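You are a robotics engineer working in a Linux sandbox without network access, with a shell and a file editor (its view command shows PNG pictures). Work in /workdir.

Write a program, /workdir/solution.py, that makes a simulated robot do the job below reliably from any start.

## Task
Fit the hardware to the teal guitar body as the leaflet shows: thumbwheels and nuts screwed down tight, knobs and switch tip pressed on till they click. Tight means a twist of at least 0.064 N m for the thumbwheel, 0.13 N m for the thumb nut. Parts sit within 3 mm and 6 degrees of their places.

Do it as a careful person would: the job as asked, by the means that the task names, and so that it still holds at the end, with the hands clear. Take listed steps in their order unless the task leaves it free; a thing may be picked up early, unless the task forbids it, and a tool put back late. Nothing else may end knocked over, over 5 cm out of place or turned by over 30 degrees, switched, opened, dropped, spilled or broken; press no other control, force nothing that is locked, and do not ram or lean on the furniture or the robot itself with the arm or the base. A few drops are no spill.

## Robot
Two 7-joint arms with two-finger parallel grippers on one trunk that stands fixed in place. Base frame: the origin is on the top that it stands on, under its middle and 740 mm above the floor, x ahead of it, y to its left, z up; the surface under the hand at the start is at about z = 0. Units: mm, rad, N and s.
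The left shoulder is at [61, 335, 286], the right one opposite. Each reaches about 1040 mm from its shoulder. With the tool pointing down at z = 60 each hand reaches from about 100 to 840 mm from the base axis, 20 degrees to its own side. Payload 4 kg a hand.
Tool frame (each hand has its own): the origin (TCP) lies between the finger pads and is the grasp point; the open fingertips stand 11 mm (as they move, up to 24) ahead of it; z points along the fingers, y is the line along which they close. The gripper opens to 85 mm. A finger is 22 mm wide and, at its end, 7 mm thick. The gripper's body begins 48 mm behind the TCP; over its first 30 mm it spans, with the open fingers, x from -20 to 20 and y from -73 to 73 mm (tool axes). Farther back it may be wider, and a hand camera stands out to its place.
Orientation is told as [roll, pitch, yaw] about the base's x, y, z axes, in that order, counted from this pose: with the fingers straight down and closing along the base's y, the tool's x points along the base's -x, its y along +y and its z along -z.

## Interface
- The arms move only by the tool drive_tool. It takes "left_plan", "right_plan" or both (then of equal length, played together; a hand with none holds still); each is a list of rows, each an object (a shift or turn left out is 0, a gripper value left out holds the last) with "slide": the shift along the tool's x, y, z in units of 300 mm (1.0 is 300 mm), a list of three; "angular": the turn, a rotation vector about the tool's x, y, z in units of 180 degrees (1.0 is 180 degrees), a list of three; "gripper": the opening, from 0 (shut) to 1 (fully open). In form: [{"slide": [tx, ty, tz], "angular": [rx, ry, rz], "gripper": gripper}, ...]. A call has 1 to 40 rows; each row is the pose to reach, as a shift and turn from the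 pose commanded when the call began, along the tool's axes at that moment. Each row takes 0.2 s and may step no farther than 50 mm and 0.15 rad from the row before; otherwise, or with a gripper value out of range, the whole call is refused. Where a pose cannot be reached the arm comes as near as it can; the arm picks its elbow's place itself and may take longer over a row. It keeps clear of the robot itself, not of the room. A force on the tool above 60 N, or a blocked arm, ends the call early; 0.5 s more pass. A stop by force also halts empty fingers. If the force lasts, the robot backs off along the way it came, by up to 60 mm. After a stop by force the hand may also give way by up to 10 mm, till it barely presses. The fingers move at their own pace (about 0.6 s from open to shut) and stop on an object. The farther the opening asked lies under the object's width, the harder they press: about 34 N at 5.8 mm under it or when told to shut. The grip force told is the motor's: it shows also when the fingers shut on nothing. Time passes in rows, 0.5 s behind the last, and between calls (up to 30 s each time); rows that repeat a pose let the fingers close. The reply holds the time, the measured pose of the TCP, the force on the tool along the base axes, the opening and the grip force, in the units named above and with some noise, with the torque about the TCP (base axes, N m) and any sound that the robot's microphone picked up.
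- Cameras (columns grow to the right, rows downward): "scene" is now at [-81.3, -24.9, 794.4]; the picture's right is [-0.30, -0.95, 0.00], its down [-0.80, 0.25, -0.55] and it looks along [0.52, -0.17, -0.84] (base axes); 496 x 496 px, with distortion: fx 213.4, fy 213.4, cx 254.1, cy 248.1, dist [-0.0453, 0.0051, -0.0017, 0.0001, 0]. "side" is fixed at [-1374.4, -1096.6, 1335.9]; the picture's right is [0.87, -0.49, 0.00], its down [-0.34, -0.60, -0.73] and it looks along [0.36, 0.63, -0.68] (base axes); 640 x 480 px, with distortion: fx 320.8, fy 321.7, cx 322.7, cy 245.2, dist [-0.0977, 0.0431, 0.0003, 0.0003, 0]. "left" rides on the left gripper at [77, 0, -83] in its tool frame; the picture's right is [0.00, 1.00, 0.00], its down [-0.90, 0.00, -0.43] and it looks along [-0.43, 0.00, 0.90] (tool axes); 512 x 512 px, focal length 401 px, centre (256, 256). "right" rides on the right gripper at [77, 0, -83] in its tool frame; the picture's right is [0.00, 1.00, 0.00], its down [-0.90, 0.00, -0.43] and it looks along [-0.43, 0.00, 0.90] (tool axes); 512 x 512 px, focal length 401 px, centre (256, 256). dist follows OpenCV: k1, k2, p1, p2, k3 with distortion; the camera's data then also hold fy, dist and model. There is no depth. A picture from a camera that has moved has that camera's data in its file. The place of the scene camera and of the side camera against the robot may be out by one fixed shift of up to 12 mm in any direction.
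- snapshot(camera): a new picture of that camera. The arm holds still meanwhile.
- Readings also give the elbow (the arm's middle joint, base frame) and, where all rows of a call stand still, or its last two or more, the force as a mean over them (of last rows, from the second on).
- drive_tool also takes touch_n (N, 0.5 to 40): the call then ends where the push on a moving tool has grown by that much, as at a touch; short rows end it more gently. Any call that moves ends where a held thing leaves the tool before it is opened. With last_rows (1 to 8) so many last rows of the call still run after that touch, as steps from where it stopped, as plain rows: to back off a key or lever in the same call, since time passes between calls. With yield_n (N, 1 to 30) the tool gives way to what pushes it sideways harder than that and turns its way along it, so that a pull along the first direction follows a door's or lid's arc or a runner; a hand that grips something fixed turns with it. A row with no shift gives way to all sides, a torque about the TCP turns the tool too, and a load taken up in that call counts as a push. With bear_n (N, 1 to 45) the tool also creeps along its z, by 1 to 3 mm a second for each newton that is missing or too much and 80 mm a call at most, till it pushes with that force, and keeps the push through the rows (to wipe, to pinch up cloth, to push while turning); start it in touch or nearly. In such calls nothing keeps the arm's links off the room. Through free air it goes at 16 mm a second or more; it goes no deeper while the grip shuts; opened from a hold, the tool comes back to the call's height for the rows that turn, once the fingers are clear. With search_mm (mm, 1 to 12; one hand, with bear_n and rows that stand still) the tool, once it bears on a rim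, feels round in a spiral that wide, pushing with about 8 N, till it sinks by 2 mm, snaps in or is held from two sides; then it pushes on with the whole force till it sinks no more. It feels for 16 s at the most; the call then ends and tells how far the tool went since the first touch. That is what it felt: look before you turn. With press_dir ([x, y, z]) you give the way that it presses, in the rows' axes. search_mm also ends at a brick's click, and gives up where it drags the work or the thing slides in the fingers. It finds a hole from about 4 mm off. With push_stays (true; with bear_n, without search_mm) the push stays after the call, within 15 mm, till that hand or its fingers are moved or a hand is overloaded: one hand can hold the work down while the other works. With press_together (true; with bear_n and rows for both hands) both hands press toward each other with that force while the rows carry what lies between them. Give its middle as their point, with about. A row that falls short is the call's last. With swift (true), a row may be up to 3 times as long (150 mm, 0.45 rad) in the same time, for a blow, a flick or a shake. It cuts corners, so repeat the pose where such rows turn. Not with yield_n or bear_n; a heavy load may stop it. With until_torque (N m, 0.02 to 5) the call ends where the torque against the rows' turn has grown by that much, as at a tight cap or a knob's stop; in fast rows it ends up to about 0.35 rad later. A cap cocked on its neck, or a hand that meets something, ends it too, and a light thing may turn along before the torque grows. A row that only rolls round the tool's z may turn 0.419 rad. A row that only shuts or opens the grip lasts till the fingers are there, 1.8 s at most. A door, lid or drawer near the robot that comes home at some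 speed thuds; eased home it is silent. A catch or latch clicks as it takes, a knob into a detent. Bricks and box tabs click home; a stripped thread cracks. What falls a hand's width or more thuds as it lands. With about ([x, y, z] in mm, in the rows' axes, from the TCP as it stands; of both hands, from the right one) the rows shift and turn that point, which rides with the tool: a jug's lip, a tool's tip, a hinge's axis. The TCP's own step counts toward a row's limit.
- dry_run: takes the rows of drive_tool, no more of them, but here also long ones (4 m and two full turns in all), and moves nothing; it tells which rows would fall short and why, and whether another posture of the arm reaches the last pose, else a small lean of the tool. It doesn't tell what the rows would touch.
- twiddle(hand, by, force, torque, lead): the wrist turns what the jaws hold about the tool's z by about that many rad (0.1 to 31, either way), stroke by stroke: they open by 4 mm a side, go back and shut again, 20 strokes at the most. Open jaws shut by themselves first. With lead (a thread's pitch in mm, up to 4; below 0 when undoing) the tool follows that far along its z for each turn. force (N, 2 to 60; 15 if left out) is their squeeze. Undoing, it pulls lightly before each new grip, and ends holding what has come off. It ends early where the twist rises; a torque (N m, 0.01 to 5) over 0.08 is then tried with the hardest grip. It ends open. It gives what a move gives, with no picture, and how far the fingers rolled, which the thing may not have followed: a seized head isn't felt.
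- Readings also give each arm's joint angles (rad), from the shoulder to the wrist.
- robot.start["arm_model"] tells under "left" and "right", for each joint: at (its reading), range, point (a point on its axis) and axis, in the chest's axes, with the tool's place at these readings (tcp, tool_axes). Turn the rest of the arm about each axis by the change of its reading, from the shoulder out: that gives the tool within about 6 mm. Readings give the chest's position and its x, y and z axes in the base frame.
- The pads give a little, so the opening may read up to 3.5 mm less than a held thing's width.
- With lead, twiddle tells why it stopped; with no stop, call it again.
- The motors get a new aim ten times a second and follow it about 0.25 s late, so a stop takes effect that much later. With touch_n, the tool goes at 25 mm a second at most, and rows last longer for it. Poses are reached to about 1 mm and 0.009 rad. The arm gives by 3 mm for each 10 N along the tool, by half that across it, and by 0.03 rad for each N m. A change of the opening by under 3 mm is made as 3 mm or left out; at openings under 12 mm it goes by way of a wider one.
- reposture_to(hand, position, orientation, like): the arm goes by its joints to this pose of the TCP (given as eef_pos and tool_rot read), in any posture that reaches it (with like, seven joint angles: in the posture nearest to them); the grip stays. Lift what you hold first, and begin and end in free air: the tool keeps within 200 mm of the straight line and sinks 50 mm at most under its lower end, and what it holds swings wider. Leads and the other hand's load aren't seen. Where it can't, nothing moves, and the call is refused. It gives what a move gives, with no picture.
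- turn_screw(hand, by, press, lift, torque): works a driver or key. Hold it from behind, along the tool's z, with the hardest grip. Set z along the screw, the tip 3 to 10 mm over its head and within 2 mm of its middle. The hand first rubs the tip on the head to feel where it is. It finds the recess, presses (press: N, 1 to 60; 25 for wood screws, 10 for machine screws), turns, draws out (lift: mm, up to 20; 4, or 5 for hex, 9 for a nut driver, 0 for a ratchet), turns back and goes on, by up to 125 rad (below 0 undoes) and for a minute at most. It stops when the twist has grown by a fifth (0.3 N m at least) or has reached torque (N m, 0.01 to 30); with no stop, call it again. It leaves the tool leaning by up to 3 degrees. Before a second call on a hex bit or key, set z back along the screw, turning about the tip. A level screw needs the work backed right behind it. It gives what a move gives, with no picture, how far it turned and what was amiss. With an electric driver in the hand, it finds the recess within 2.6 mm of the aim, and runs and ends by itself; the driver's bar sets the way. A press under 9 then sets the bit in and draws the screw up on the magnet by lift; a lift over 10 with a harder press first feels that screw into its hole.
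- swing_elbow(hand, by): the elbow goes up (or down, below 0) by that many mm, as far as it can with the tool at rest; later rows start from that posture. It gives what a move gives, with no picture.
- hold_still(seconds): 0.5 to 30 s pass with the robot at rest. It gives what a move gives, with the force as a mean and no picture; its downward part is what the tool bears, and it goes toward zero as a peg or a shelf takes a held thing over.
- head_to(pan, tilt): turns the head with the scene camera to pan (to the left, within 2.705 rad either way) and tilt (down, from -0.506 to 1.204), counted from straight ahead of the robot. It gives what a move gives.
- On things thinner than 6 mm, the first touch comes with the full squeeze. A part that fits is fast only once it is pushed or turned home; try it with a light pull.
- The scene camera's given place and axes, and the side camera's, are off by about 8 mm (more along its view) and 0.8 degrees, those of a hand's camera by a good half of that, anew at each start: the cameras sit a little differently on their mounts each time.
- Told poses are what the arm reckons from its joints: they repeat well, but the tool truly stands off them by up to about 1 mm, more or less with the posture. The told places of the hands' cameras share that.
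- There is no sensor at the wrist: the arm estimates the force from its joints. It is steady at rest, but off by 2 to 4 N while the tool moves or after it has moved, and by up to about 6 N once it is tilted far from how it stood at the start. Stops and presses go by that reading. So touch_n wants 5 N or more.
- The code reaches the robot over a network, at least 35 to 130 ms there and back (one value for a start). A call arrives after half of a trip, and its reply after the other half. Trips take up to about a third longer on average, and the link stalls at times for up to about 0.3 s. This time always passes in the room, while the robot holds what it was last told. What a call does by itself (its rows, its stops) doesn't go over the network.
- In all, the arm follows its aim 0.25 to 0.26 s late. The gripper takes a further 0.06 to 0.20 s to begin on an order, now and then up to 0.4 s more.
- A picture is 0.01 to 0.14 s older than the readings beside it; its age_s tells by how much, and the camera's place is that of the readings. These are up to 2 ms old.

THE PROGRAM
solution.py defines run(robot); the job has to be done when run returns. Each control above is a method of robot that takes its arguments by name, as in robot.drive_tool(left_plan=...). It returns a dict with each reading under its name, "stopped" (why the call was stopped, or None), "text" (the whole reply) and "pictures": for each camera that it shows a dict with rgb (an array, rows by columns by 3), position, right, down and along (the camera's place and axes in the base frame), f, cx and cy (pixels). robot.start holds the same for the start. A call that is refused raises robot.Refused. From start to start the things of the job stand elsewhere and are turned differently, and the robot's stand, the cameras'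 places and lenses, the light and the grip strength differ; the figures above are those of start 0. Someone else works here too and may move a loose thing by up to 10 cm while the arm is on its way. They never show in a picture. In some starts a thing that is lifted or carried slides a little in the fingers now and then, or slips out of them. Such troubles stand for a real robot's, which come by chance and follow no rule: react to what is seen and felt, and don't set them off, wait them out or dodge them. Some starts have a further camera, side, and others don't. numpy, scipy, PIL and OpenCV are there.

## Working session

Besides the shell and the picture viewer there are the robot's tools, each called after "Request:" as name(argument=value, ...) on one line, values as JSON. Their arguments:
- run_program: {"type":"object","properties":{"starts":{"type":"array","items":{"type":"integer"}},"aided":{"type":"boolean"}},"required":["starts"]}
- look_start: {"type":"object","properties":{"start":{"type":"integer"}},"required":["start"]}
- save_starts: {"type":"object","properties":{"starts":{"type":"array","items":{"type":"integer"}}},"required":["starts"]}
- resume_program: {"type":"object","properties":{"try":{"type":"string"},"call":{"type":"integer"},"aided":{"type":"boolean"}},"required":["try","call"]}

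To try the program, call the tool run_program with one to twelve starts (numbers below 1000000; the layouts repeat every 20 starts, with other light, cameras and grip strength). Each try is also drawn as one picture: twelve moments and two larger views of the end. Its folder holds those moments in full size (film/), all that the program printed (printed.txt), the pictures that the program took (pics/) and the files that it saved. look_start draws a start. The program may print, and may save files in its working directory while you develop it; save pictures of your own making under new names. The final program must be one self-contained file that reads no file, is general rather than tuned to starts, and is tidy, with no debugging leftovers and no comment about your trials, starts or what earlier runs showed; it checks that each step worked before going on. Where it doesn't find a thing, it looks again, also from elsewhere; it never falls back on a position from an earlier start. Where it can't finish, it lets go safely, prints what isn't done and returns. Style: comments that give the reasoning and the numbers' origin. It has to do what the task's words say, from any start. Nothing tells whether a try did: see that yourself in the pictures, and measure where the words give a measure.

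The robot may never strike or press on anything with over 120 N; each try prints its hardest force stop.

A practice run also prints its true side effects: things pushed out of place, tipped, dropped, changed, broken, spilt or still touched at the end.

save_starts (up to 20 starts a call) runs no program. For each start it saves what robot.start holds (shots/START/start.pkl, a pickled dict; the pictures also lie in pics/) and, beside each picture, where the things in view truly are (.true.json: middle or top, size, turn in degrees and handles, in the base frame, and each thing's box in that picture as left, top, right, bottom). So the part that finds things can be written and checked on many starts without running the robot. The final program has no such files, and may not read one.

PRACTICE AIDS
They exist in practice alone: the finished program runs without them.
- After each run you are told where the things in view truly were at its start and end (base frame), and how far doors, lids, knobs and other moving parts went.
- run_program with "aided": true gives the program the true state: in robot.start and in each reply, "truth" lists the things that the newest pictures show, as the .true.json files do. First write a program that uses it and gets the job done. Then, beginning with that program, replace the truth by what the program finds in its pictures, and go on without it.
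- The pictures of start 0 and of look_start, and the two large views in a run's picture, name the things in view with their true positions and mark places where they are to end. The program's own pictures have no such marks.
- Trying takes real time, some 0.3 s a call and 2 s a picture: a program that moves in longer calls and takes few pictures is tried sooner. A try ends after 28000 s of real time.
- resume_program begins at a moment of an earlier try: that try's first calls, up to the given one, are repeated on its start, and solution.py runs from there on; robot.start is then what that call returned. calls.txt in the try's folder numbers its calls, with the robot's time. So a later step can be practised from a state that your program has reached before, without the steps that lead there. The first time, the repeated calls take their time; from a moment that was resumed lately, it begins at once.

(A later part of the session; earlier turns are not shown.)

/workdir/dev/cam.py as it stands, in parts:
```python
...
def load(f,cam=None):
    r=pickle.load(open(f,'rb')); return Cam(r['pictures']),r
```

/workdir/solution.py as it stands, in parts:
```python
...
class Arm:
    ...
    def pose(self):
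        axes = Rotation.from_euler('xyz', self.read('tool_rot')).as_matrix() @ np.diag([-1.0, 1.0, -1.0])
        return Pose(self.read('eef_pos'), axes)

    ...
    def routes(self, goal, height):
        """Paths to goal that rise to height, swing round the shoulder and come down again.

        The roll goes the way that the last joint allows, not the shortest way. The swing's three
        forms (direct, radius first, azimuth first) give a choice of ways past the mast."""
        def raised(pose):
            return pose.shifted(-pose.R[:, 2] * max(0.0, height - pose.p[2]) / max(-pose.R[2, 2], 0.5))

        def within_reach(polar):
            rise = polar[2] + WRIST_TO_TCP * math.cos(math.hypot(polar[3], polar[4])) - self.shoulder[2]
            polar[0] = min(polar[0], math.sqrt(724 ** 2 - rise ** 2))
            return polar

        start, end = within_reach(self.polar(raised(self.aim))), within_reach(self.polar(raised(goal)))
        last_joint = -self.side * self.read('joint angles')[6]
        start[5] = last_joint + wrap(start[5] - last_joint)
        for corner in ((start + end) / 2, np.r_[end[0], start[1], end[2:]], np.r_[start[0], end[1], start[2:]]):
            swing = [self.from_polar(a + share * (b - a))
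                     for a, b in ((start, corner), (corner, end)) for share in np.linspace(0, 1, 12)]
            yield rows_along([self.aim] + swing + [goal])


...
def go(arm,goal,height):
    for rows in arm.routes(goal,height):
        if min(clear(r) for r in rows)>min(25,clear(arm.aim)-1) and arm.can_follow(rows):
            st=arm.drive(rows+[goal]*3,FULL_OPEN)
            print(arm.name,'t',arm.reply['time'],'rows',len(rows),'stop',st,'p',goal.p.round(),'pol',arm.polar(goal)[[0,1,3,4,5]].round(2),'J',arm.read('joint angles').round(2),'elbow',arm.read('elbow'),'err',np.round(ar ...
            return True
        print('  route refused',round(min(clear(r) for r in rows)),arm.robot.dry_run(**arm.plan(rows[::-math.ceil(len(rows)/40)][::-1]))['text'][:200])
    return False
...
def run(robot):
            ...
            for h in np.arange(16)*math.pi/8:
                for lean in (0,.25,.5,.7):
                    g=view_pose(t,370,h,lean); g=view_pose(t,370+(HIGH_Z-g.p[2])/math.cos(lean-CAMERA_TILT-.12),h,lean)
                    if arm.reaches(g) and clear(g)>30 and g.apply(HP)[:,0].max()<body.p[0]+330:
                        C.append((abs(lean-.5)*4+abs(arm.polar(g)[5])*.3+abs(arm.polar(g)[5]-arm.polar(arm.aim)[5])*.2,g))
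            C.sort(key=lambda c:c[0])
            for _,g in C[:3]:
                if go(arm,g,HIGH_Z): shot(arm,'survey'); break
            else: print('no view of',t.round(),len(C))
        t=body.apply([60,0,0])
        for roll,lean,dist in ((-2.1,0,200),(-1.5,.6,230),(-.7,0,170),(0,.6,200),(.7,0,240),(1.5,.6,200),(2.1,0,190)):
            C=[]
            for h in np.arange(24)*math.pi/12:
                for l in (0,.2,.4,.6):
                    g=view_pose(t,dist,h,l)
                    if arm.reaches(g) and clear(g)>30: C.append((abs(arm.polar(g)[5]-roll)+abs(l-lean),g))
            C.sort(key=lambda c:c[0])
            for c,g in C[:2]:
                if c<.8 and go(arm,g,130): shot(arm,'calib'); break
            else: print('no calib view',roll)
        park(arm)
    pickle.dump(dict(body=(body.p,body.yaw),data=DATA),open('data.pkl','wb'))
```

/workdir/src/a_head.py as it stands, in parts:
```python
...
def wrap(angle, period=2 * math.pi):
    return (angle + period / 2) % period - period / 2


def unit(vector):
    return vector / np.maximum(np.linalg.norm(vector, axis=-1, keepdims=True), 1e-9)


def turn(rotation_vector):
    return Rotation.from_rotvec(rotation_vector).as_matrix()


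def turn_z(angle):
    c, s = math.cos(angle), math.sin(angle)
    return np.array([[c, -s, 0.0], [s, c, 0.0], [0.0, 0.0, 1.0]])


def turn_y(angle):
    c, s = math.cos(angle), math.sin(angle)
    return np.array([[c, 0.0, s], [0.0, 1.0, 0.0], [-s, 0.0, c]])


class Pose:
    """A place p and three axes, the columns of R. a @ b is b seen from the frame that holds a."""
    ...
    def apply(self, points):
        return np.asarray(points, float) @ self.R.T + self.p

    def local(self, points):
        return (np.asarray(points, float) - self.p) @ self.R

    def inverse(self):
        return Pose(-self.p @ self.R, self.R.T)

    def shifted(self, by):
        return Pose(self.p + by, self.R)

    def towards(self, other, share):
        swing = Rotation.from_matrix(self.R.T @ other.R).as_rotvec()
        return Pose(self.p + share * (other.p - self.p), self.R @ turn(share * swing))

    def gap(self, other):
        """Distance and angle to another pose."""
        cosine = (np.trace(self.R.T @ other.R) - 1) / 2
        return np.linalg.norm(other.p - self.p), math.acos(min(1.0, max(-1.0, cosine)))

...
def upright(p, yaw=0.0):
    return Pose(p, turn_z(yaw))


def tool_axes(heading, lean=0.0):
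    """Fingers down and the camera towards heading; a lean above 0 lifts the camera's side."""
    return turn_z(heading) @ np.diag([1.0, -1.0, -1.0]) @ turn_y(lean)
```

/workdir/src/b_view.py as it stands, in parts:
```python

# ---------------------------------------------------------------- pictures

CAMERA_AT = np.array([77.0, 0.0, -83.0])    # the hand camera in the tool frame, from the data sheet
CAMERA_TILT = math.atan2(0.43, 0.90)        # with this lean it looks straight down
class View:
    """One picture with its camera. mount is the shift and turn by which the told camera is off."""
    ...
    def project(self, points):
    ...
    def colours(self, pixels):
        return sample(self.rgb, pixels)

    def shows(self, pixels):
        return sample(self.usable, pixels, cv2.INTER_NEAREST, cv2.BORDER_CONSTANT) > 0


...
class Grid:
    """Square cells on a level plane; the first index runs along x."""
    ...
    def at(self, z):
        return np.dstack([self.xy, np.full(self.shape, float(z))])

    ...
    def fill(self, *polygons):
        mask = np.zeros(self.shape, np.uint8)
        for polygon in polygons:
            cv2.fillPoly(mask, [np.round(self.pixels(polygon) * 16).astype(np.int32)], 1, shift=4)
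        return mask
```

View /workdir/dev/v/a.png

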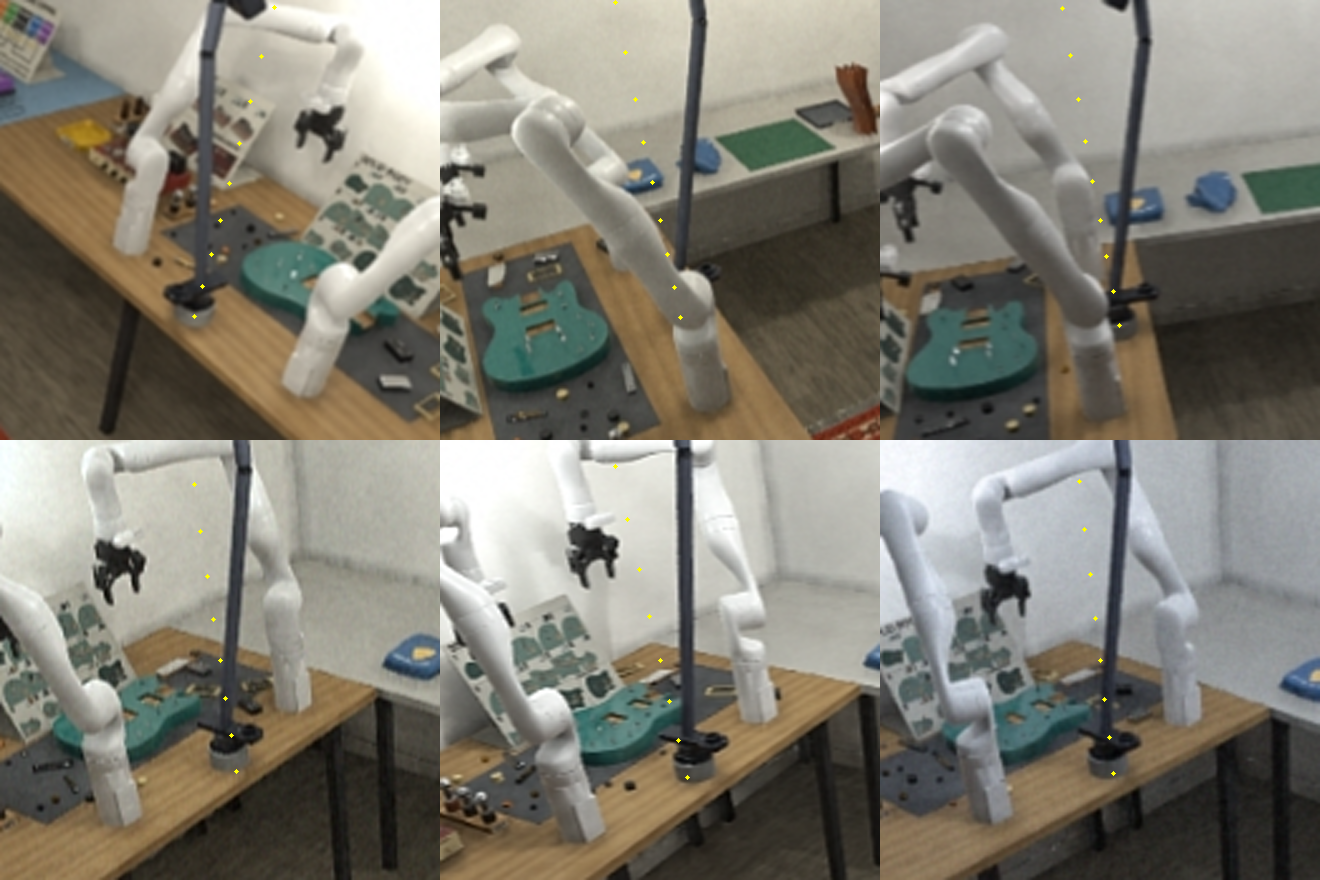

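```bash
cd /workdir; cat > src/c_arm.py <<'E'


# ---------------------------------------------------------------- arms

UPPER_ARM, FOREARM, WRIST_TO_TCP = 421.0, 314.0, 309.0    # from robot.start["arm_model"]
SHOULDERS = {'left': np.array([60.0, 330.0, 286.0]), 'right': np.array([60.0, -330.0, 286.0])}
ROW_MM, ROW_RAD = 45.0, 0.135   # a tenth under the limits of one row
FULL_OPEN = 85.0
PAD_HALF = 11.0                 # half a finger's width


def tip_reach(opening):
    """How far the fingertips stand ahead of the TCP: 11 mm when open, on 57 mm parallel links."""
    return math.sqrt(57.0 ** 2 - (opening / 2 - 5.9) ** 2) - 32.8


def hand_balls(opening):
    """The hand as balls (x, y, z, radius) in the tool frame. The fingers' are points on their edges."""
    tip, inner = tip_reach(opening), opening / 2
    balls = []
    for side in (-1, 1):
        # A pad is 7 to 8 mm thick; 6.5 mm up its backing makes that 13 mm.
        balls += [(x, side * y, z, 1.0) for x in (-PAD_HALF, 0, PAD_HALF)
                  for y, z in ((inner, tip), (inner + 8, tip), (inner + 13, tip - 6.5), (inner + 14, tip - 22))]
        balls += [(0, side * (inner + 10), tip - 42, 18.0), (0, side * (38 + opening / 6), -52, 23.0)]
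    balls += [(0, 0, -70, 30.0), (-34, 0, -103, 30.0), (60, 0, -105, 26.0), (85, 0, -97, 24.0), (52, 0, -160, 34.0)]
    balls += [(0, 0, -z, 47.0) for z in (112, 150, 190, 230, 270, 309)]
    return np.array(balls)


def finger_mask(opening):
    """The part of a hand camera's picture that the fingers and their links may cover."""
    mask = np.zeros((512, 512), np.uint8)
    camera = Pose(CAMERA_AT, turn_y(-CAMERA_TILT) @ turn_z(math.pi / 2))
    tip, inner = tip_reach(opening), opening / 2
    # The margins allow for a camera that sits a few mm off its told place.
    for side in (-1, 1):
        corners = [(x, side * y, z) for x in (-15, 15)
                   for y, z in ((inner - 2, tip + 3), (inner + 11, tip + 3), (inner + 17, tip - 6),
                                (inner - 2, tip - 60), (inner + 45, tip - 38), (inner + 70, tip - 60))]
        c = camera.local(corners)
        pixels = 256 + 401 * c[:, :2] / c[:, 2:]
        cv2.fillConvexPoly(mask, cv2.convexHull(pixels.astype(np.int32)), 1)
    mask[496:] = 1
    return mask > 0


def rows_along(path):
    """Cut a finely sampled path into rows that keep within a row's limits."""
    gaps = [a.gap(b) for a, b in zip(path, path[1:])]
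    run = np.cumsum([0.0] + [max(d / ROW_MM, a / ROW_RAD) + 1e-9 for d, a in gaps])
    places = np.interp(np.linspace(0, run[-1], math.ceil(run[-1]) + 1)[1:], run, np.arange(len(path)))
    index = np.minimum(places.astype(int), len(path) - 2)
    return [path[i].towards(path[i + 1], place - i) for i, place in zip(index, places)]


def straight(start, goal, step=ROW_MM):
    distance, angle = start.gap(goal)
    count = max(1, math.ceil(max(distance / step, angle / ROW_RAD)))
    return [start.towards(goal, (k + 1) / count) for k in range(count)]


class Arm:
    """One arm with its gripper and camera. aim is the pose last commanded, from which rows count."""

    def __init__(self, robot, name):
        self.robot, self.name = robot, name
        self.side = 1 if name == 'left' else -1
        self.shoulder = SHOULDERS[name]
        self.reply = robot.start
        self.aim = self.pose
        self.mount = np.zeros(6)
        self.body = None        # the body's pose as this arm reckons it, once its camera is calibrated

    def read(self, key):
        return np.array(self.reply[f'{self.name}_{key}'], float)

    @property
    def pose(self):
        axes = Rotation.from_euler('xyz', self.read('tool_rot')).as_matrix() @ np.diag([-1.0, 1.0, -1.0])
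        return Pose(self.read('eef_pos'), axes)

    @property
    def width(self):
        return float(self.read('gripper_width'))

    def look(self):
        picture = self.robot.snapshot(camera=self.name)['pictures'][self.name]
        return View(picture, self.mount, finger_mask(min(self.width, FULL_OPEN)))

    def plan(self, rows, opening=None):
        plan, before = [], np.zeros(3)
        for pose in rows:
            step = self.aim.inverse() @ pose
            angular = Rotation.from_matrix(step.R).as_rotvec()
            # Past half a turn the vector has to grow on instead of flipping over.
            before = min(angular, angular - 2 * math.pi * unit(angular), key=lambda v: np.linalg.norm(v - before))
            row = {'slide': (step.p / 300).tolist(), 'angular': (before / math.pi).tolist()}
            if opening is not None:
                row['gripper'] = min(max(opening / FULL_OPEN, 0.0), 1.0)
            plan.append(row)
        return {f'{self.name}_plan': plan}

    def drive(self, rows, opening=None, **options):
        """Play the rows. Returns why they ended early, or None."""
        while rows:
            # Rows are given as turns from the call's first pose; beyond 2.8 rad a new call is begun.
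            count = next((k for k, row in enumerate(rows[:40]) if k and self.aim.gap(row)[1] > 2.8), 40)
            batch, rows = rows[:count], rows[count:]
            self.reply = self.robot.drive_tool(**self.plan(batch, opening), **options)
            self.aim = batch[-1]
            stopped = self.reply['stopped'] or ('out of reach' if 'out of reach' in self.reply['text'] else None)
            if stopped or 'bear_n' in options:
                self.rest()
                return stopped
        return None

    def rest(self):
        """Let the arm come to rest and count on from where it stands."""
        self.reply = self.robot.hold_still(seconds=0.5)
        self.aim = self.pose

    def can_follow(self, rows):
        """Ask the robot. dry_run takes only 40 rows, but long ones, so the rows are thinned out."""
        every = math.ceil(len(rows) / 40)
        return 'every row is in reach' in self.robot.dry_run(**self.plan(rows[::-every][::-1]))['text']

    def elbow_for(self, pose):
        """The wrist's middle, and the elbow's place when it stands straight above the line to it."""
        wrist = pose.p - WRIST_TO_TCP * pose.R[:, 2]
        offset = wrist - self.shoulder
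        distance, radius = np.linalg.norm(offset), max(math.hypot(*offset[:2]), 1e-6)
        cosine = (UPPER_ARM ** 2 + distance ** 2 - FOREARM ** 2) / (2 * UPPER_ARM * distance)
        rise = math.atan2(offset[2], radius) + math.acos(min(1.0, cosine))
        return wrist, self.shoulder + UPPER_ARM * np.append(offset[:2] / radius * math.cos(rise), math.sin(rise))

    def joints_for(self, pose):
        """Rough joint angles for a pose with the elbow up; the two twisting joints stay at 0."""
        wrist, elbow = self.elbow_for(pose)
        _, azimuth, _, _, _, roll = self.polar(pose)
        upper, fore = unit(elbow - self.shoulder), unit(wrist - elbow)
        return [-self.side * azimuth, math.atan2(upper @ turn_z(azimuth)[:, 0], upper[2]), 0.0,
                math.acos(min(1.0, upper @ fore)), 0.0, math.acos(min(1.0, fore @ pose.R[:, 2])), -self.side * roll]

    def strain(self, pose):
        """0 for a comfortable pose, more near joint limits and singular postures, infinite beyond."""
        distance = np.linalg.norm(pose.p - WRIST_TO_TCP * pose.R[:, 2] - self.shoulder)
        # The elbow's range allows 244 to 735 mm from shoulder to wrist.
        if not 252 < distance < 724:
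            return math.inf
        swing, shoulder, _, _, _, bend, roll = self.joints_for(pose)
        if abs(swing) > 2.4 or shoulder < -0.35 or bend > 1.92 or abs(roll) > 2.65:
            return math.inf
        return (max(0.0, 290 - distance) / 60 + max(0.0, distance - 680) / 60 + 3 * max(0.0, 0.15 - shoulder)
                + 3 * max(0.0, 0.45 - bend) + 0.1 * abs(roll) + 1.5 * max(0.0, abs(roll) - 1.9))

    def polar(self, pose):
        """A pose as the arm sees it: the wrist's radius and azimuth about the shoulder, the TCP's
        height, and the tool's tilt (two values) and roll against the arm's upright plane."""
        offset = pose.p - WRIST_TO_TCP * pose.R[:, 2] - self.shoulder
        azimuth = math.atan2(offset[1], offset[0])
        axes = turn_z(-azimuth) @ pose.R
        across = math.hypot(axes[0, 2], axes[1, 2])
        tilt = np.array([axes[1, 2], -axes[0, 2], 0.0]) * math.atan2(across, -axes[2, 2]) / max(across, 1e-9)
        level = turn(-tilt) @ axes
        return np.array([math.hypot(*offset[:2]), azimuth, pose.p[2], tilt[0], tilt[1],
                         math.atan2(level[1, 0], level[0, 0])])

    def from_polar(self, polar):
        radius, azimuth, z, tilt_x, tilt_y, roll = polar
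        axes = turn_z(azimuth) @ turn([tilt_x, tilt_y, 0.0]) @ tool_axes(roll)
        p = self.shoulder + turn_z(azimuth)[:, 0] * radius + WRIST_TO_TCP * axes[:, 2]
        return Pose([p[0], p[1], z], axes)

    def routes(self, goal, height):
        """Paths to goal that rise to height, swing round the shoulder and come down again.

        The roll goes the way that the last joint allows, not the shortest way. The swing's
        forms (direct, radius first, azimuth first) give a choice of ways past the mast."""
        def raised(pose):
            back = max(0.0, min(height, pose.p[2] + 60) - pose.p[2]) / max(-pose.R[2, 2], 0.5)
            clear = pose.shifted(-pose.R[:, 2] * back)
            polar = self.polar(clear)
            polar[2] = max(polar[2], height)
            rise = polar[2] - WRIST_TO_TCP * pose.R[2, 2] - self.shoulder[2]
            polar[0] = min(polar[0], math.sqrt(max(726 ** 2 - rise ** 2, 0.0)))
            return clear, polar

        (leave, start), (arrive, end) = raised(self.aim), raised(goal)
        last_joint = -self.side * self.read('joint angles')[6]
        start[5] = last_joint + wrap(start[5] - last_joint)
        for corner in ((start + end) / 2, np.r_[end[0], start[1], end[2:]], np.r_[start[0], end[1], start[2:]]):
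            swing = [self.from_polar(a + share * (b - a))
                     for a, b in ((start, corner), (corner, end)) for share in np.linspace(0, 1, 12)]
            yield rows_along([self.aim, leave] + swing + [arrive, goal])

    def balls(self, poses, hand):
        """Hand, forearm and upper arm as balls in the base frame, one set for each pose."""
        sets = []
        for pose in poses:
            wrist, elbow = self.elbow_for(pose)
            links = [wrist + (elbow - wrist) * k / 4 for k in (1, 2, 3, 4)]
            links += [elbow + (self.shoulder - elbow) * k / 5 for k in (1, 2)]
            sets.append(np.vstack([pose.apply(hand[:, :3]), links]))
        return np.array(sets), np.r_[hand[:, 3], np.full(6, 60.0)]

    def as_obstacles(self):
        pose, elbow = self.pose, self.read('elbow')
        wrist = pose.p - WRIST_TO_TCP * pose.R[:, 2]
        return [Rod(self.shoulder, elbow, 70), Rod(elbow, wrist, 70), Rod(wrist, pose.p, 100)]
E
cat > src/d_room.py <<'E'


# ---------------------------------------------------------------- obstacles

class Rod:
    def __init__(self, start, end, radius):
        self.start, self.span, self.radius = np.array(start, float), np.subtract(end, start), radius

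    def distance(self, points):
        offset = points - self.start
        share = np.clip(offset @ self.span / (self.span @ self.span), 0, 1)
        return np.linalg.norm(offset - share[..., None] * self.span, axis=-1) - self.radius


class Prism:
    """A polygon that stands on the table and reaches up to top."""

    def __init__(self, polygon, top):
        self.polygon, self.top = np.asarray(polygon, float)[:, :2], top
        self.middle = self.polygon.mean(0)
        self.radius = np.linalg.norm(self.polygon - self.middle, axis=1).max()

    def distance(self, points):
        above = np.maximum(points[..., 2] - self.top, 0)
        level = np.maximum(np.linalg.norm(points[..., :2] - self.middle, axis=-1) - self.radius, 0)
        # Only near points are worth the exact distance.
        near = np.hypot(level, above) < 90
        offset = points[near][:, None, :2] - self.polygon
        edges = np.roll(self.polygon, -1, 0) - self.polygon
        share = np.clip((offset * edges).sum(-1) / (edges * edges).sum(-1), 0, 1)
        crossed = (offset[..., 1] < 0) != (offset[..., 1] < edges[:, 1])
        crossed &= (offset[..., 0] * edges[:, 1] < offset[..., 1] * edges[:, 0]) == (edges[:, 1] > 0)
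        level[near] = np.linalg.norm(offset - share[..., None] * edges, axis=-1).min(1) * (crossed.sum(1) % 2 == 0)
        return np.hypot(level, above)


def circle(diameter, x=0.0, y=0.0, corners=24):
    angles = np.arange(corners) * 2 * math.pi / corners
    return np.stack([x + diameter / 2 * np.cos(angles), y + diameter / 2 * np.sin(angles)], 1)


def box(length, width, x=0.0, y=0.0):
    return np.array([(-1, -1), (1, -1), (1, 1), (-1, 1)]) * [length / 2, width / 2] + [x, y]


# The robot's fixed parts, measured in its own pictures: the mast's foot, bracket, pole and head,
# and each arm's column with the socket box behind it.
ROBOT_FEET = [Prism(circle(104), 50), Prism(box(150, 66, -18), 118)]
ROBOT_FEET += [Prism(polygon, top) for x, y, _ in SHOULDERS.values()
               for polygon, top in ((circle(96, x, y), 335), (box(50, 70, x - 40, y), 130))]
MAST = [Rod((0, 0, 100), (-170, 0, 700), 25), Rod((-170, 0, 700), (-90, 0, 800), 80)]
E
cat > dev/survey_main.py <<'E'


import pickle
OUTLINE=np.array([(-187,0),(-182,55),(-165,98),(-135,132),(-100,148),(-70,151),(-35,141),(5,119),(35,107),(65,105),(110,114),(160,125),(190,117),(212,88),(205,70),(188,50),(190,27),(190,-30),(160,-35),(146,-50),(155,-68),(178,-82),(182,-98),(165,-112),(120,-112),(65,-105),(30,-111),(-10,-132),(-45,-148),(-80,-152),(-120,-141),(-160,-106),(-181,-58)],float)
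RECESSES=[box(39.3,71.2),box(39.3,71.2,97),box(61.8,53.7,159)]
HIGH_Z=300
def spot_body(view,grid,yaws):
    px=view.project(grid.at(46)); r,g,b=np.moveaxis(view.colours(px),-1,0)
    teal=(g>1.15*r+3)&(b>1.03*r); bright=np.minimum(r,b)>np.median(g[teal]) if teal.any() else teal
    ev=(np.where(teal,1.0,np.where(bright,0.0,-1.0))*view.shows(px)).astype(np.float32)
    t=Grid((-260,-260),(260+grid.cell/2,260+grid.cell/2),grid.cell); best=(-9,)
    for a in yaws:
        R=turn_z(a)[:2,:2]; m=t.fill(OUTLINE@R.T); k=int(40/grid.cell)|1
        T=1.5*m-.5*cv2.dilate(m,np.ones((k,k)))-4.0*t.fill(*[c@R.T for c in RECESSES])
        sc=cv2.filter2D(ev,-1,(T/m.sum()).astype(np.float32),borderType=cv2.BORDER_CONSTANT)
        i=np.unravel_index(sc.argmax(),sc.shape)
        if sc[i]>best[0]: best=(sc[i],upright([*grid.xy[i],46],a))
    return best
ARMS=[];WALL=[900]
def clear(arm,poses):
    P,r=arm.balls(poses,hand_balls(85))
    obs=ROBOT_FEET+MAST+[a for a in ARMS if a is not arm][0].as_obstacles()
    return np.minimum(np.min([(o.distance(P)-r).min(1) for o in obs],0),(WALL[0]-P[...,0]-r).min(1))
def go(arm,goal,height):
  for attempt in (0,1):
    for rows in arm.routes(goal,height):
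        c=clear(arm,[arm.aim]+rows)
        if c.min()>min(10,c[0]-3,c[-1]-3) and arm.can_follow(rows):
            st=arm.drive(rows+[goal]*3,FULL_OPEN)
            print(arm.name,'t',arm.reply['time'],'rows',len(rows),'stop',st,'p',goal.p.round(),'J',arm.read('joint angles').round(2),'vs',np.round(arm.joints_for(goal),2),'elbow off',(arm.read('elbow')-arm.elbow_for(goal)[1]).round(),'err',np.round(arm.pose.gap(goal),3))
            return True
        print('  route refused',round(c.min()),arm.robot.dry_run(**arm.plan(rows[::-math.ceil(len(rows)/40)][::-1]))['text'][:160])
    if attempt==0:
        try:
            arm.reply=arm.robot.reposture_to(hand=arm.name,position=arm.read('eef_pos').tolist(),orientation=arm.read('tool_rot').tolist(),like=arm.joints_for(arm.pose)); arm.rest()
            print('  reposture t',arm.reply['time'],arm.read('joint angles').round(2))
        except arm.robot.Refused as e: print('  reposture refused',e)
  return False
def view_pose(target,dist,heading,lean):
    R=tool_axes(heading,lean); along=R@turn_y(-CAMERA_TILT-.12)[:,2]
    return Pose(target-dist*along-R@CAMERA_AT,R)
def park(arm):
    go(arm,arm.from_polar([470,arm.side*1.1,330,0,0,0]),HIGH_Z)
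DATA=[]
def shot(arm,tag):
    r=arm.robot.snapshot(camera=arm.name); DATA.append(dict(tag=tag,arm=arm.name,pic=r['pictures'][arm.name],p=arm.pose.p,R=arm.pose.R,w=arm.width,truth=r.get('truth')))
def best(arm,C):
    C=[(c+arm.strain(g),g) for c,g in C]; C=[x for x in C if x[0]<99]
    if not C: return []
    cl=clear(arm,[g for _,g in C])
    return sorted([(c+max(0,50-k)/50,g) for (c,g),k in zip(C,cl) if k>10],key=lambda x:x[0])
def run(robot):
    np.set_printoptions(suppress=True,linewidth=200)
    L,Rr=Arm(robot,'left'),Arm(robot,'right'); ARMS[:]=[L,Rr]
    sc,body=spot_body(View(robot.start['pictures']['scene']),Grid((0,-800),(800,800),5),np.radians(np.arange(-180,180,4)))
    print('body',sc,body.p,body.yaw); WALL[0]=body.p[0]+350
    park(Rr)
    for arm,us in ((L,(-370,-170,0)),(Rr,(440,260))):
        spots=[]
        for k,u in enumerate(us):
            vs=[230,0,-230] if u else [0]
            spots+=[body.apply([u,v,-46]) for v in (vs if k%2==0 else vs[::-1])]
        for t in spots:
            C=[]
            for h in np.arange(16)*math.pi/8:
                for lean in (0,.2,.4,.6,.8):
                    g=view_pose(t,370,h,lean); g=view_pose(t,370+(HIGH_Z-g.p[2])/math.cos(lean-CAMERA_TILT-.12),h,lean)
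                    C.append((abs(lean-.45)*2+abs(arm.polar(g)[5]-arm.polar(arm.aim)[5])*.2,g))
            for _,g in best(arm,C)[:3]:
                if go(arm,g,HIGH_Z): shot(arm,'survey'); break
            else: print('no view of',t.round())
        t=body.apply([60,0,0])
        for roll,lean,dist in ((-1.9,0,200),(-1.3,.5,230),(-.6,0,170),(0,.5,200),(.6,0,240),(1.3,.5,200),(1.9,0,190)):
            C=[]
            for h in np.arange(24)*math.pi/12:
                for l in (-.2,0,.25,.5):
                    g=view_pose(t,dist,h,l); C.append((2*abs(arm.polar(g)[5]-roll)+2*abs(l-lean),g))
            for c,g in best(arm,C)[:2]:
                if c<2.5 and go(arm,g,130 if arm.aim.p[2]<250 else 200): shot(arm,'calib'); break
            else: print('no calib view',roll)
        park(arm)
    pickle.dump(dict(body=(body.p,body.yaw),data=DATA,scene=robot.start['pictures']['scene']),open('data.pkl','wb'))
E
cat src/a_head.py src/b_view.py src/c_arm.py src/d_room.py dev/survey_main.py > solution.py
python3 - <<'E'
import solution as S, numpy as np, pickle
class R: start=pickle.load(open('shots/1/start.pkl','rb'))
for n in ('left','right'):
    a=S.Arm(R,n); g=S.Pose([400,10,100],S.tool_axes(.4,.5)); print(a.from_polar(a.polar(g)).gap(g), a.joints_for(a.pose), a.read('joint angles'))
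    print([len(r) for r in a.routes(g,170)])
p=S.Prism(S.OUTLINE,46); print(p.distance(np.array([[0,0,10.],[170,-50,10],[250,0,0],[0,0,56]])))
E
```

```text
(np.float64(2.1316282072803006e-14), 0.0) [np.float64(0.6004846182397628), 0.40521370212411856, 0.0, 1.1675146356100568, 0.0, 1.568864315855618, np.float64(2.53910803535003)] [ 0.421  0.426 -0.3    1.155  0.122  1.578  2.445]
[29, 38, 39]
(np.float64(1.4210854715202004e-14), 0.0) [np.float64(0.022236207300501198), 0.1906975079854286, 0.0, 1.7007508515243461, 0.0, 1.2501442940800185, np.float64(3.121356446289292)] [-0.895  0.702 -1.618  1.672  0.702  1.524  2.367]
[23, 40, 38]
[ 0.         16.43989873 60.         10.        ]
```

Request:
run_program(starts=[0,1,2,3,4,5,6,7,8,9,10,11])

```text
start 0: the program ran to its end; ended at 70 s after 76 calls; force stops 0; side effects: none; picture: runs/010_start0/film.png
truly, at the start (base frame, mm): tailpiece spacer middle [461.0, 319.0, 6.0], turned -39.0 degrees; guitar bridge middle [140.0, 172.0, 7.0], turned 22.0 degrees; tailpiece middle [505.0, 156.0, 8.0], turned -102.0 degrees; neck pickup middle [247.0, -450.0, 13.0], turned 56.0 degrees; pickup ring middle [276.0, -547.0, 6.0], turned -90.0 degrees; bridge pickup middle [363.0, -374.0, 13.0], turned -17.0 degrees; pickup ring middle [425.0, -483.0, 6.0], turned 90.0 degrees; pickguard middle [540.0, -419.0, 14.0], turned -88.0 degrees; switch ring middle [543.0, -520.0, 14.0], turned -88.0 degrees; thumbwheel middle [352.0, 159.0, 6.0], turned -35.0 degrees; thumbwheel middle [357.0, 286.0, 6.0], turned 158.0 degrees; thumb nut middle [252.0, 211.0, 8.0], turned -153.0 degrees; thumb nut middle [402.0, 160.0, 8.0], turned -138.0 degrees; volume knob middle [236.0, 141.0, 10.0], turned 156.0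 degrees; volume knob middle [561.0, 224.0, 8.0], turned 147.0 degrees; tone knob middle [67.0, 224.0, 8.0], turned 11.0 degrees
truly, at the end (base frame, mm): guitar bridge middle [140.0, 172.0, 7.0], turned 22.0 degrees; tailpiece middle [505.0, 156.0, 8.0], turned -102.0 degrees; neck pickup middle [247.0, -450.0, 13.0], turned 56.0 degrees; pickup ring middle [276.0, -547.0, 6.0], turned -90.0 degrees; bridge pickup middle [363.0, -374.0, 13.0], turned -17.0 degrees; pickup ring middle [425.0, -483.0, 6.0], turned 90.0 degrees; pickguard middle [540.0, -419.0, 14.0], turned -88.0 degrees; thumb nut middle [252.0, 211.0, 8.0], turned -153.0 degrees; volume knob middle [236.0, 141.0, 10.0], turned 156.0 degrees; tone knob middle [67.0, 224.0, 8.0], turned 11.0 degrees; tone knob middle [436.0, 221.0, 10.0], turned 92.0 degrees; guitar body middle [349.0, -99.0, 39.0], turned -90.0 degrees; leaflet middle [626.0, -100.0, 133.0], turned -90.0 degrees; parts rest middle [541.0, -450.0, 9.0], turned -88.0 degrees
3: joint 1 at its end (1 is at the shoulder); short by 21.0 mm and 0.017 rad; another posture o
  route refused 72 left hand would fall short: row 34, 35, 36, 37, 38, 39 (row 34: joint 1 at its end (1 is at the shoulder); short by 13.0 mm and 0.035 rad; another posture of th
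  route refused 6 left hand would fall short: row 11, 12, 13, 14, 15, 16, 17, 18, 19, 20, 21, 22 (row 11: joint 1 at its end (1 is at the shoulder); short by 34.0 mm and 0.052 ra
  reposture refused it found no way there; nothing moved
  route refused 49 left hand would fall short: row 23, 24, 25, 26, 27, 28, 29 (row 23: joint 1 at its end (1 is at the shoulder); short by 21.0 mm and 0.017 rad; another posture o
  route refused 72 left hand would fall short: row 34, 35, 36, 37, 38, 39 (row 34: joint 1 at its end (1 is at the shoulder); short by 13.0 mm and 0.035 rad; another posture of th
  route refused 6 left hand would fall short: row 11, 12, 13, 14, 15, 16, 17, 18, 19, 20, 21, 22 (row 11: joint 1 at its end (1 is at the shoulder); short by 34.0 mm and 0.052 ra
right t 53.4 rows 9 stop None p [ 577. -520.  300.] J [-0.52  0.24 -0.22  1.8   0.19  0.52 -0.21] vs [-0.33  0.23  0.    1.81  0.    0.51 -0.06] elbow off [ -8. -22.  -1.] err [0.404 0.003]
right t 55.8 rows 5 stop None p [ 441. -605.  300.] J [-0.68  0.26 -0.1   1.6   0.08  1.09 -0.22] vs [-0.6   0.26  0.    1.6   0.    1.08 -0.18] elbow off [ -9. -10.  -1.] err [0.852 0.003]
right t 58.8 rows 8 stop None p [ 145. -714.  300.] J [-1.18  0.22  0.22  1.64 -0.05  1.29 -0.16] vs [-1.35  0.22  0.    1.63  0.    1.29 -0.22] elbow off [10.  4.  0.] err [1.165 0.003]
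right t 62.0 rows 9 stop None p [ 293. -431.  300.] J [-0.65 -0.11 -0.2   1.98 -0.02  1.27  0.06] vs [-0.41 -0.11  0.    1.99  0.    1.26  0.02] elbow off [ 1.  5. -0.] err [0.449 0.002]
right t 64.4 rows 5 stop None p [ 462. -360.  300.] J [-0.5   0.13 -0.46  1.78  0.06  1.05  0.02] vs [-0.09  0.11  0.    1.79  0.    1.04  0.09] elbow off [ -2. -26.  -2.] err [0.276 0.003]
right t 66.5 rows 3 stop None p [ 568. -352.  300.] J [-0.46  0.16 -0.45  1.92  0.1   0.48 -0.04] vs [-0.07  0.14  0.    1.92  0.    0.48  0.07] elbow off [ -2. -30.  -1.] err [0.317 0.004]
no calib view -1.9
no calib view -1.3
no calib view -0.6
no calib view 0
no calib view 0.6
no calib view 1.3
no calib view 1.9
right t 70.3 rows 12 stop None p [ 273. -749.  330.] J [-1.09  0.38  0.02  1.3  -0.01  1.45  0.01] vs [-1.1   0.39  0.    1.3   0.    1.45 -0.  ] elbow off [-4. -1. -0.] err [0.392 0.002]

start 1: the program ran to its end; ended at 68 s after 76 calls; force stops 0; side effects: none; picture: runs/010_start1/film.png
truly, at the start (base frame, mm): tailpiece spacer middle [337.0, 274.0, 6.0], turned -114.0 degrees; guitar bridge middle [440.0, 170.0, 9.0], turned -109.0 degrees; tailpiece middle [203.0, 175.0, 8.0], turned 172.0 degrees; neck pickup middle [271.0, -475.0, 13.0], turned -104.0 degrees; pickup ring middle [291.0, -402.0, 6.0], turned -90.0 degrees; bridge pickup middle [92.0, -441.0, 11.0], turned -162.0 degrees; pickup ring middle [573.0, -462.0, 4.0], turned 19.0 degrees; pickguard middle [416.0, -463.0, 16.0], turned -99.0 degrees; switch ring middle [399.0, -562.0, 16.0], turned -99.0 degrees; thumbwheel middle [325.0, 233.0, 6.0], turned -139.0 degrees; thumbwheel middle [349.0, 329.0, 6.0], turned 127.0 degrees; thumb nut middle [587.0, 180.0, 6.0], turned -2.0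 degrees; thumb nut middle [522.0, 266.0, 7.0], turned 39.0 degrees; volume knob middle [354.0, 149.0, 10.0], turned -90.0 degrees; volume knob middle [260.0, 329.0, 10.0], turned -27.0 degrees; tone knob middle [269.0, 277.0, 10.0], turned 88.0 degrees
truly, at the end (base frame, mm): guitar bridge middle [440.0, 170.0, 9.0], turned -109.0 degrees; tailpiece middle [203.0, 175.0, 8.0], turned 172.0 degrees; neck pickup middle [271.0, -475.0, 13.0], turned -104.0 degrees; pickup ring middle [291.0, -402.0, 6.0], turned -90.0 degrees; bridge pickup middle [92.0, -441.0, 11.0], turned -162.0 degrees; pickup ring middle [573.0, -462.0, 4.0], turned 19.0 degrees; pickguard middle [416.0, -463.0, 16.0], turned -99.0 degrees; switch ring middle [399.0, -562.0, 16.0], turned -99.0 degrees; volume knob middle [354.0, 149.0, 10.0], turned -90.0 degrees; volume knob middle [260.0, 329.0, 10.0], turned -27.0 degrees; tone knob middle [269.0, 277.0, 10.0], turned 88.0 degrees; tone knob middle [414.0, 256.0, 10.0], turned 14.0 degrees; guitar body middle [349.0, -99.0, 39.0], turned -90.0 degrees; leaflet middle [626.0, -100.0, 133.0], turned -90.0 degrees; parts rest middle [411.0, -493.0, 11.0], turned -99.0 degrees
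nt 1 at its end (1 is at the shoulder); short by 21.0 mm and 0.0 rad; another posture of 
  route refused 72 left hand would fall short: row 34, 35, 36, 37, 38, 39 (row 34: joint 1 at its end (1 is at the shoulder); short by 15.0 mm and 0.035 rad; another posture of th
  route refused 6 left hand would fall short: row 11, 12, 13, 14, 15, 16, 17, 18, 19, 20, 21, 22 (row 11: joint 1 at its end (1 is at the shoulder); short by 33.0 mm and 0.052 ra
  reposture refused it found no way there; nothing moved
  route refused 49 left hand would fall short: row 23, 24, 25, 26, 27, 28, 29 (row 23: joint 1 at its end (1 is at the shoulder); short by 21.0 mm and 0.0 rad; another posture of 
  route refused 72 left hand would fall short: row 34, 35, 36, 37, 38, 39 (row 34: joint 1 at its end (1 is at the shoulder); short by 15.0 mm and 0.035 rad; another posture of th
  route refused 6 left hand would fall short: row 11, 12, 13, 14, 15, 16, 17, 18, 19, 20, 21, 22 (row 11: joint 1 at its end (1 is at the shoulder); short by 33.0 mm and 0.052 ra
right t 51.5 rows 9 stop None p [ 577. -520.  300.] J [-0.88  0.3  -0.69  1.79  0.5   0.56 -0.48] vs [-0.33  0.23  0.    1.81  0.    0.51 -0.06] elbow off [-20. -65.  -7.] err [0.865 0.002]
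right t 53.8 rows 5 stop None p [ 441. -605.  300.] J [-1.08  0.32 -0.64  1.58  0.27  1.11 -0.4 ] vs [-0.6   0.26  0.    1.6   0.    1.08 -0.18] elbow off [-34. -55.  -7.] err [0.363 0.003]
right t 56.7 rows 8 stop None p [ 145. -714.  300.] J [-1.6   0.24 -0.31  1.62  0.08  1.3  -0.3 ] vs [-1.35  0.22  0.    1.63  0.    1.29 -0.22] elbow off [-29.  -8.  -2.] err [0.56  0.003]
right t 59.9 rows 9 stop None p [ 293. -431.  300.] J [-1.25 -0.13 -0.72  1.97 -0.09  1.27  0.16] vs [-0.41 -0.11  0.    1.99  0.    1.26  0.02] elbow off [17. 35. -2.] err [0.643 0.004]
right t 62.2 rows 5 stop None p [ 462. -360.  300.] J [-0.91  0.21 -0.97  1.77  0.21  1.06 -0.12] vs [-0.09  0.11  0.    1.79  0.    1.04  0.09] elbow off [ -1. -65.  -6.] err [0.396 0.003]
right t 64.1 rows 3 stop None p [ 568. -352.  300.] J [-0.81  0.22 -0.87  1.91  0.36  0.51 -0.26] vs [-0.07  0.14  0.    1.92  0.    0.48  0.07] elbow off [ -1. -65.  -6.] err [0.895 0.003]
no calib view -1.9
no calib view -1.3
no calib view -0.6
no calib view 0
no calib view 0.6
no calib view 1.3
no calib view 1.9
right t 67.9 rows 12 stop None p [ 273. -749.  330.] J [-1.42  0.43 -0.5   1.3   0.21  1.47 -0.17] vs [-1.1   0.39  0.    1.3   0.    1.45 -0.  ] elbow off [-52. -29.  -6.] err [0.888 0.005]

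start 2: the program ran to its end; ended at 103 s after 89 calls; force stops 0; side effects: none; picture: runs/010_start2/film.png
truly, at the start (base frame, mm): tailpiece spacer middle [399.0, 245.0, 6.0], turned 63.0 degrees; guitar bridge middle [380.0, 436.0, 9.0], turned -94.0 degrees; tailpiece middle [405.0, 293.0, 8.0], turned 102.0 degrees; neck pickup middle [254.0, -449.0, 13.0], turned -34.0 degrees; pickup ring middle [598.0, -277.0, 4.0], turned 77.0 degrees; bridge pickup middle [408.0, -387.0, 13.0], turned 27.0 degrees; pickup ring middle [191.0, -336.0, 6.0], turned 41.0 degrees; pickguard middle [483.0, -294.0, 16.0], turned -90.0 degrees; switch ring middle [483.0, -395.0, 16.0], turned -90.0 degrees; thumbwheel middle [465.0, 243.0, 6.0], turned -167.0 degrees; thumb nut middle [560.0, 406.0, 6.0], turned -173.0 degrees; thumb nut middle [141.0, 143.0, 6.0], turned -155.0 degrees; volume knob middle [223.0, 296.0, 10.0], turned 168.0 degrees; volume knob middle [259.0, 344.0, 10.0], turned 88.0 degrees; tone knob middle [327.0, 386.0, 10.0], turned 139.0 degrees; tone knob middle [316.0, 253.0, 10.0], turned 97.0 degrees
truly, at the end (base frame, mm): guitar bridge middle [380.0, 436.0, 9.0], turned -94.0 degrees; tailpiece middle [405.0, 293.0, 8.0], turned 102.0 degrees; neck pickup middle [254.0, -449.0, 13.0], turned -34.0 degrees; pickup ring middle [598.0, -277.0, 4.0], turned 77.0 degrees; bridge pickup middle [408.0, -387.0, 13.0], turned 27.0 degrees; pickup ring middle [191.0, -336.0, 6.0], turned 41.0 degrees; pickguard middle [483.0, -294.0, 16.0], turned -90.0 degrees; switch ring middle [483.0, -395.0, 16.0], turned -90.0 degrees; thumbwheel middle [192.0, 442.0, 6.0], turned -174.0 degrees; thumbwheel middle [465.0, 243.0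, 6.0], turned -167.0 degrees; thumb nut middle [560.0, 406.0, 6.0], turned -173.0 degrees; thumb nut middle [141.0, 143.0, 6.0], turned -155.0 degrees; volume knob middle [223.0, 296.0, 10.0], turned 168.0 degrees; volume knob middle [259.0, 344.0, 10.0], turned 88.0 degrees; tone knob middle [327.0, 386.0, 10.0], turned 139.0 degrees; tone knob middle [316.0, 253.0, 10.0], turned 97.0 degrees
0.48] vs [-0.27  0.2   0.    1.85  0.    0.53  0.27] elbow off [-1. -5. -1.] err [0.514 0.005]
right t 62.9 rows 3 stop None p [ 478. -435.  300.] J [-0.22  0.17  0.09  1.71 -0.08  1.07  0.33] vs [-0.29  0.18  0.    1.71  0.    1.06  0.29] elbow off [-0. -0. -1.] err [1.146 0.003]
right t 65.3 rows 6 stop None p [ 273. -560.  300.] J [-0.48  0.03  0.36  1.86 -0.01  1.26  0.05] vs [-0.82  0.04  0.    1.85  0.    1.25  0.04] elbow off [-1.  0. -1.] err [0.62  0.002]
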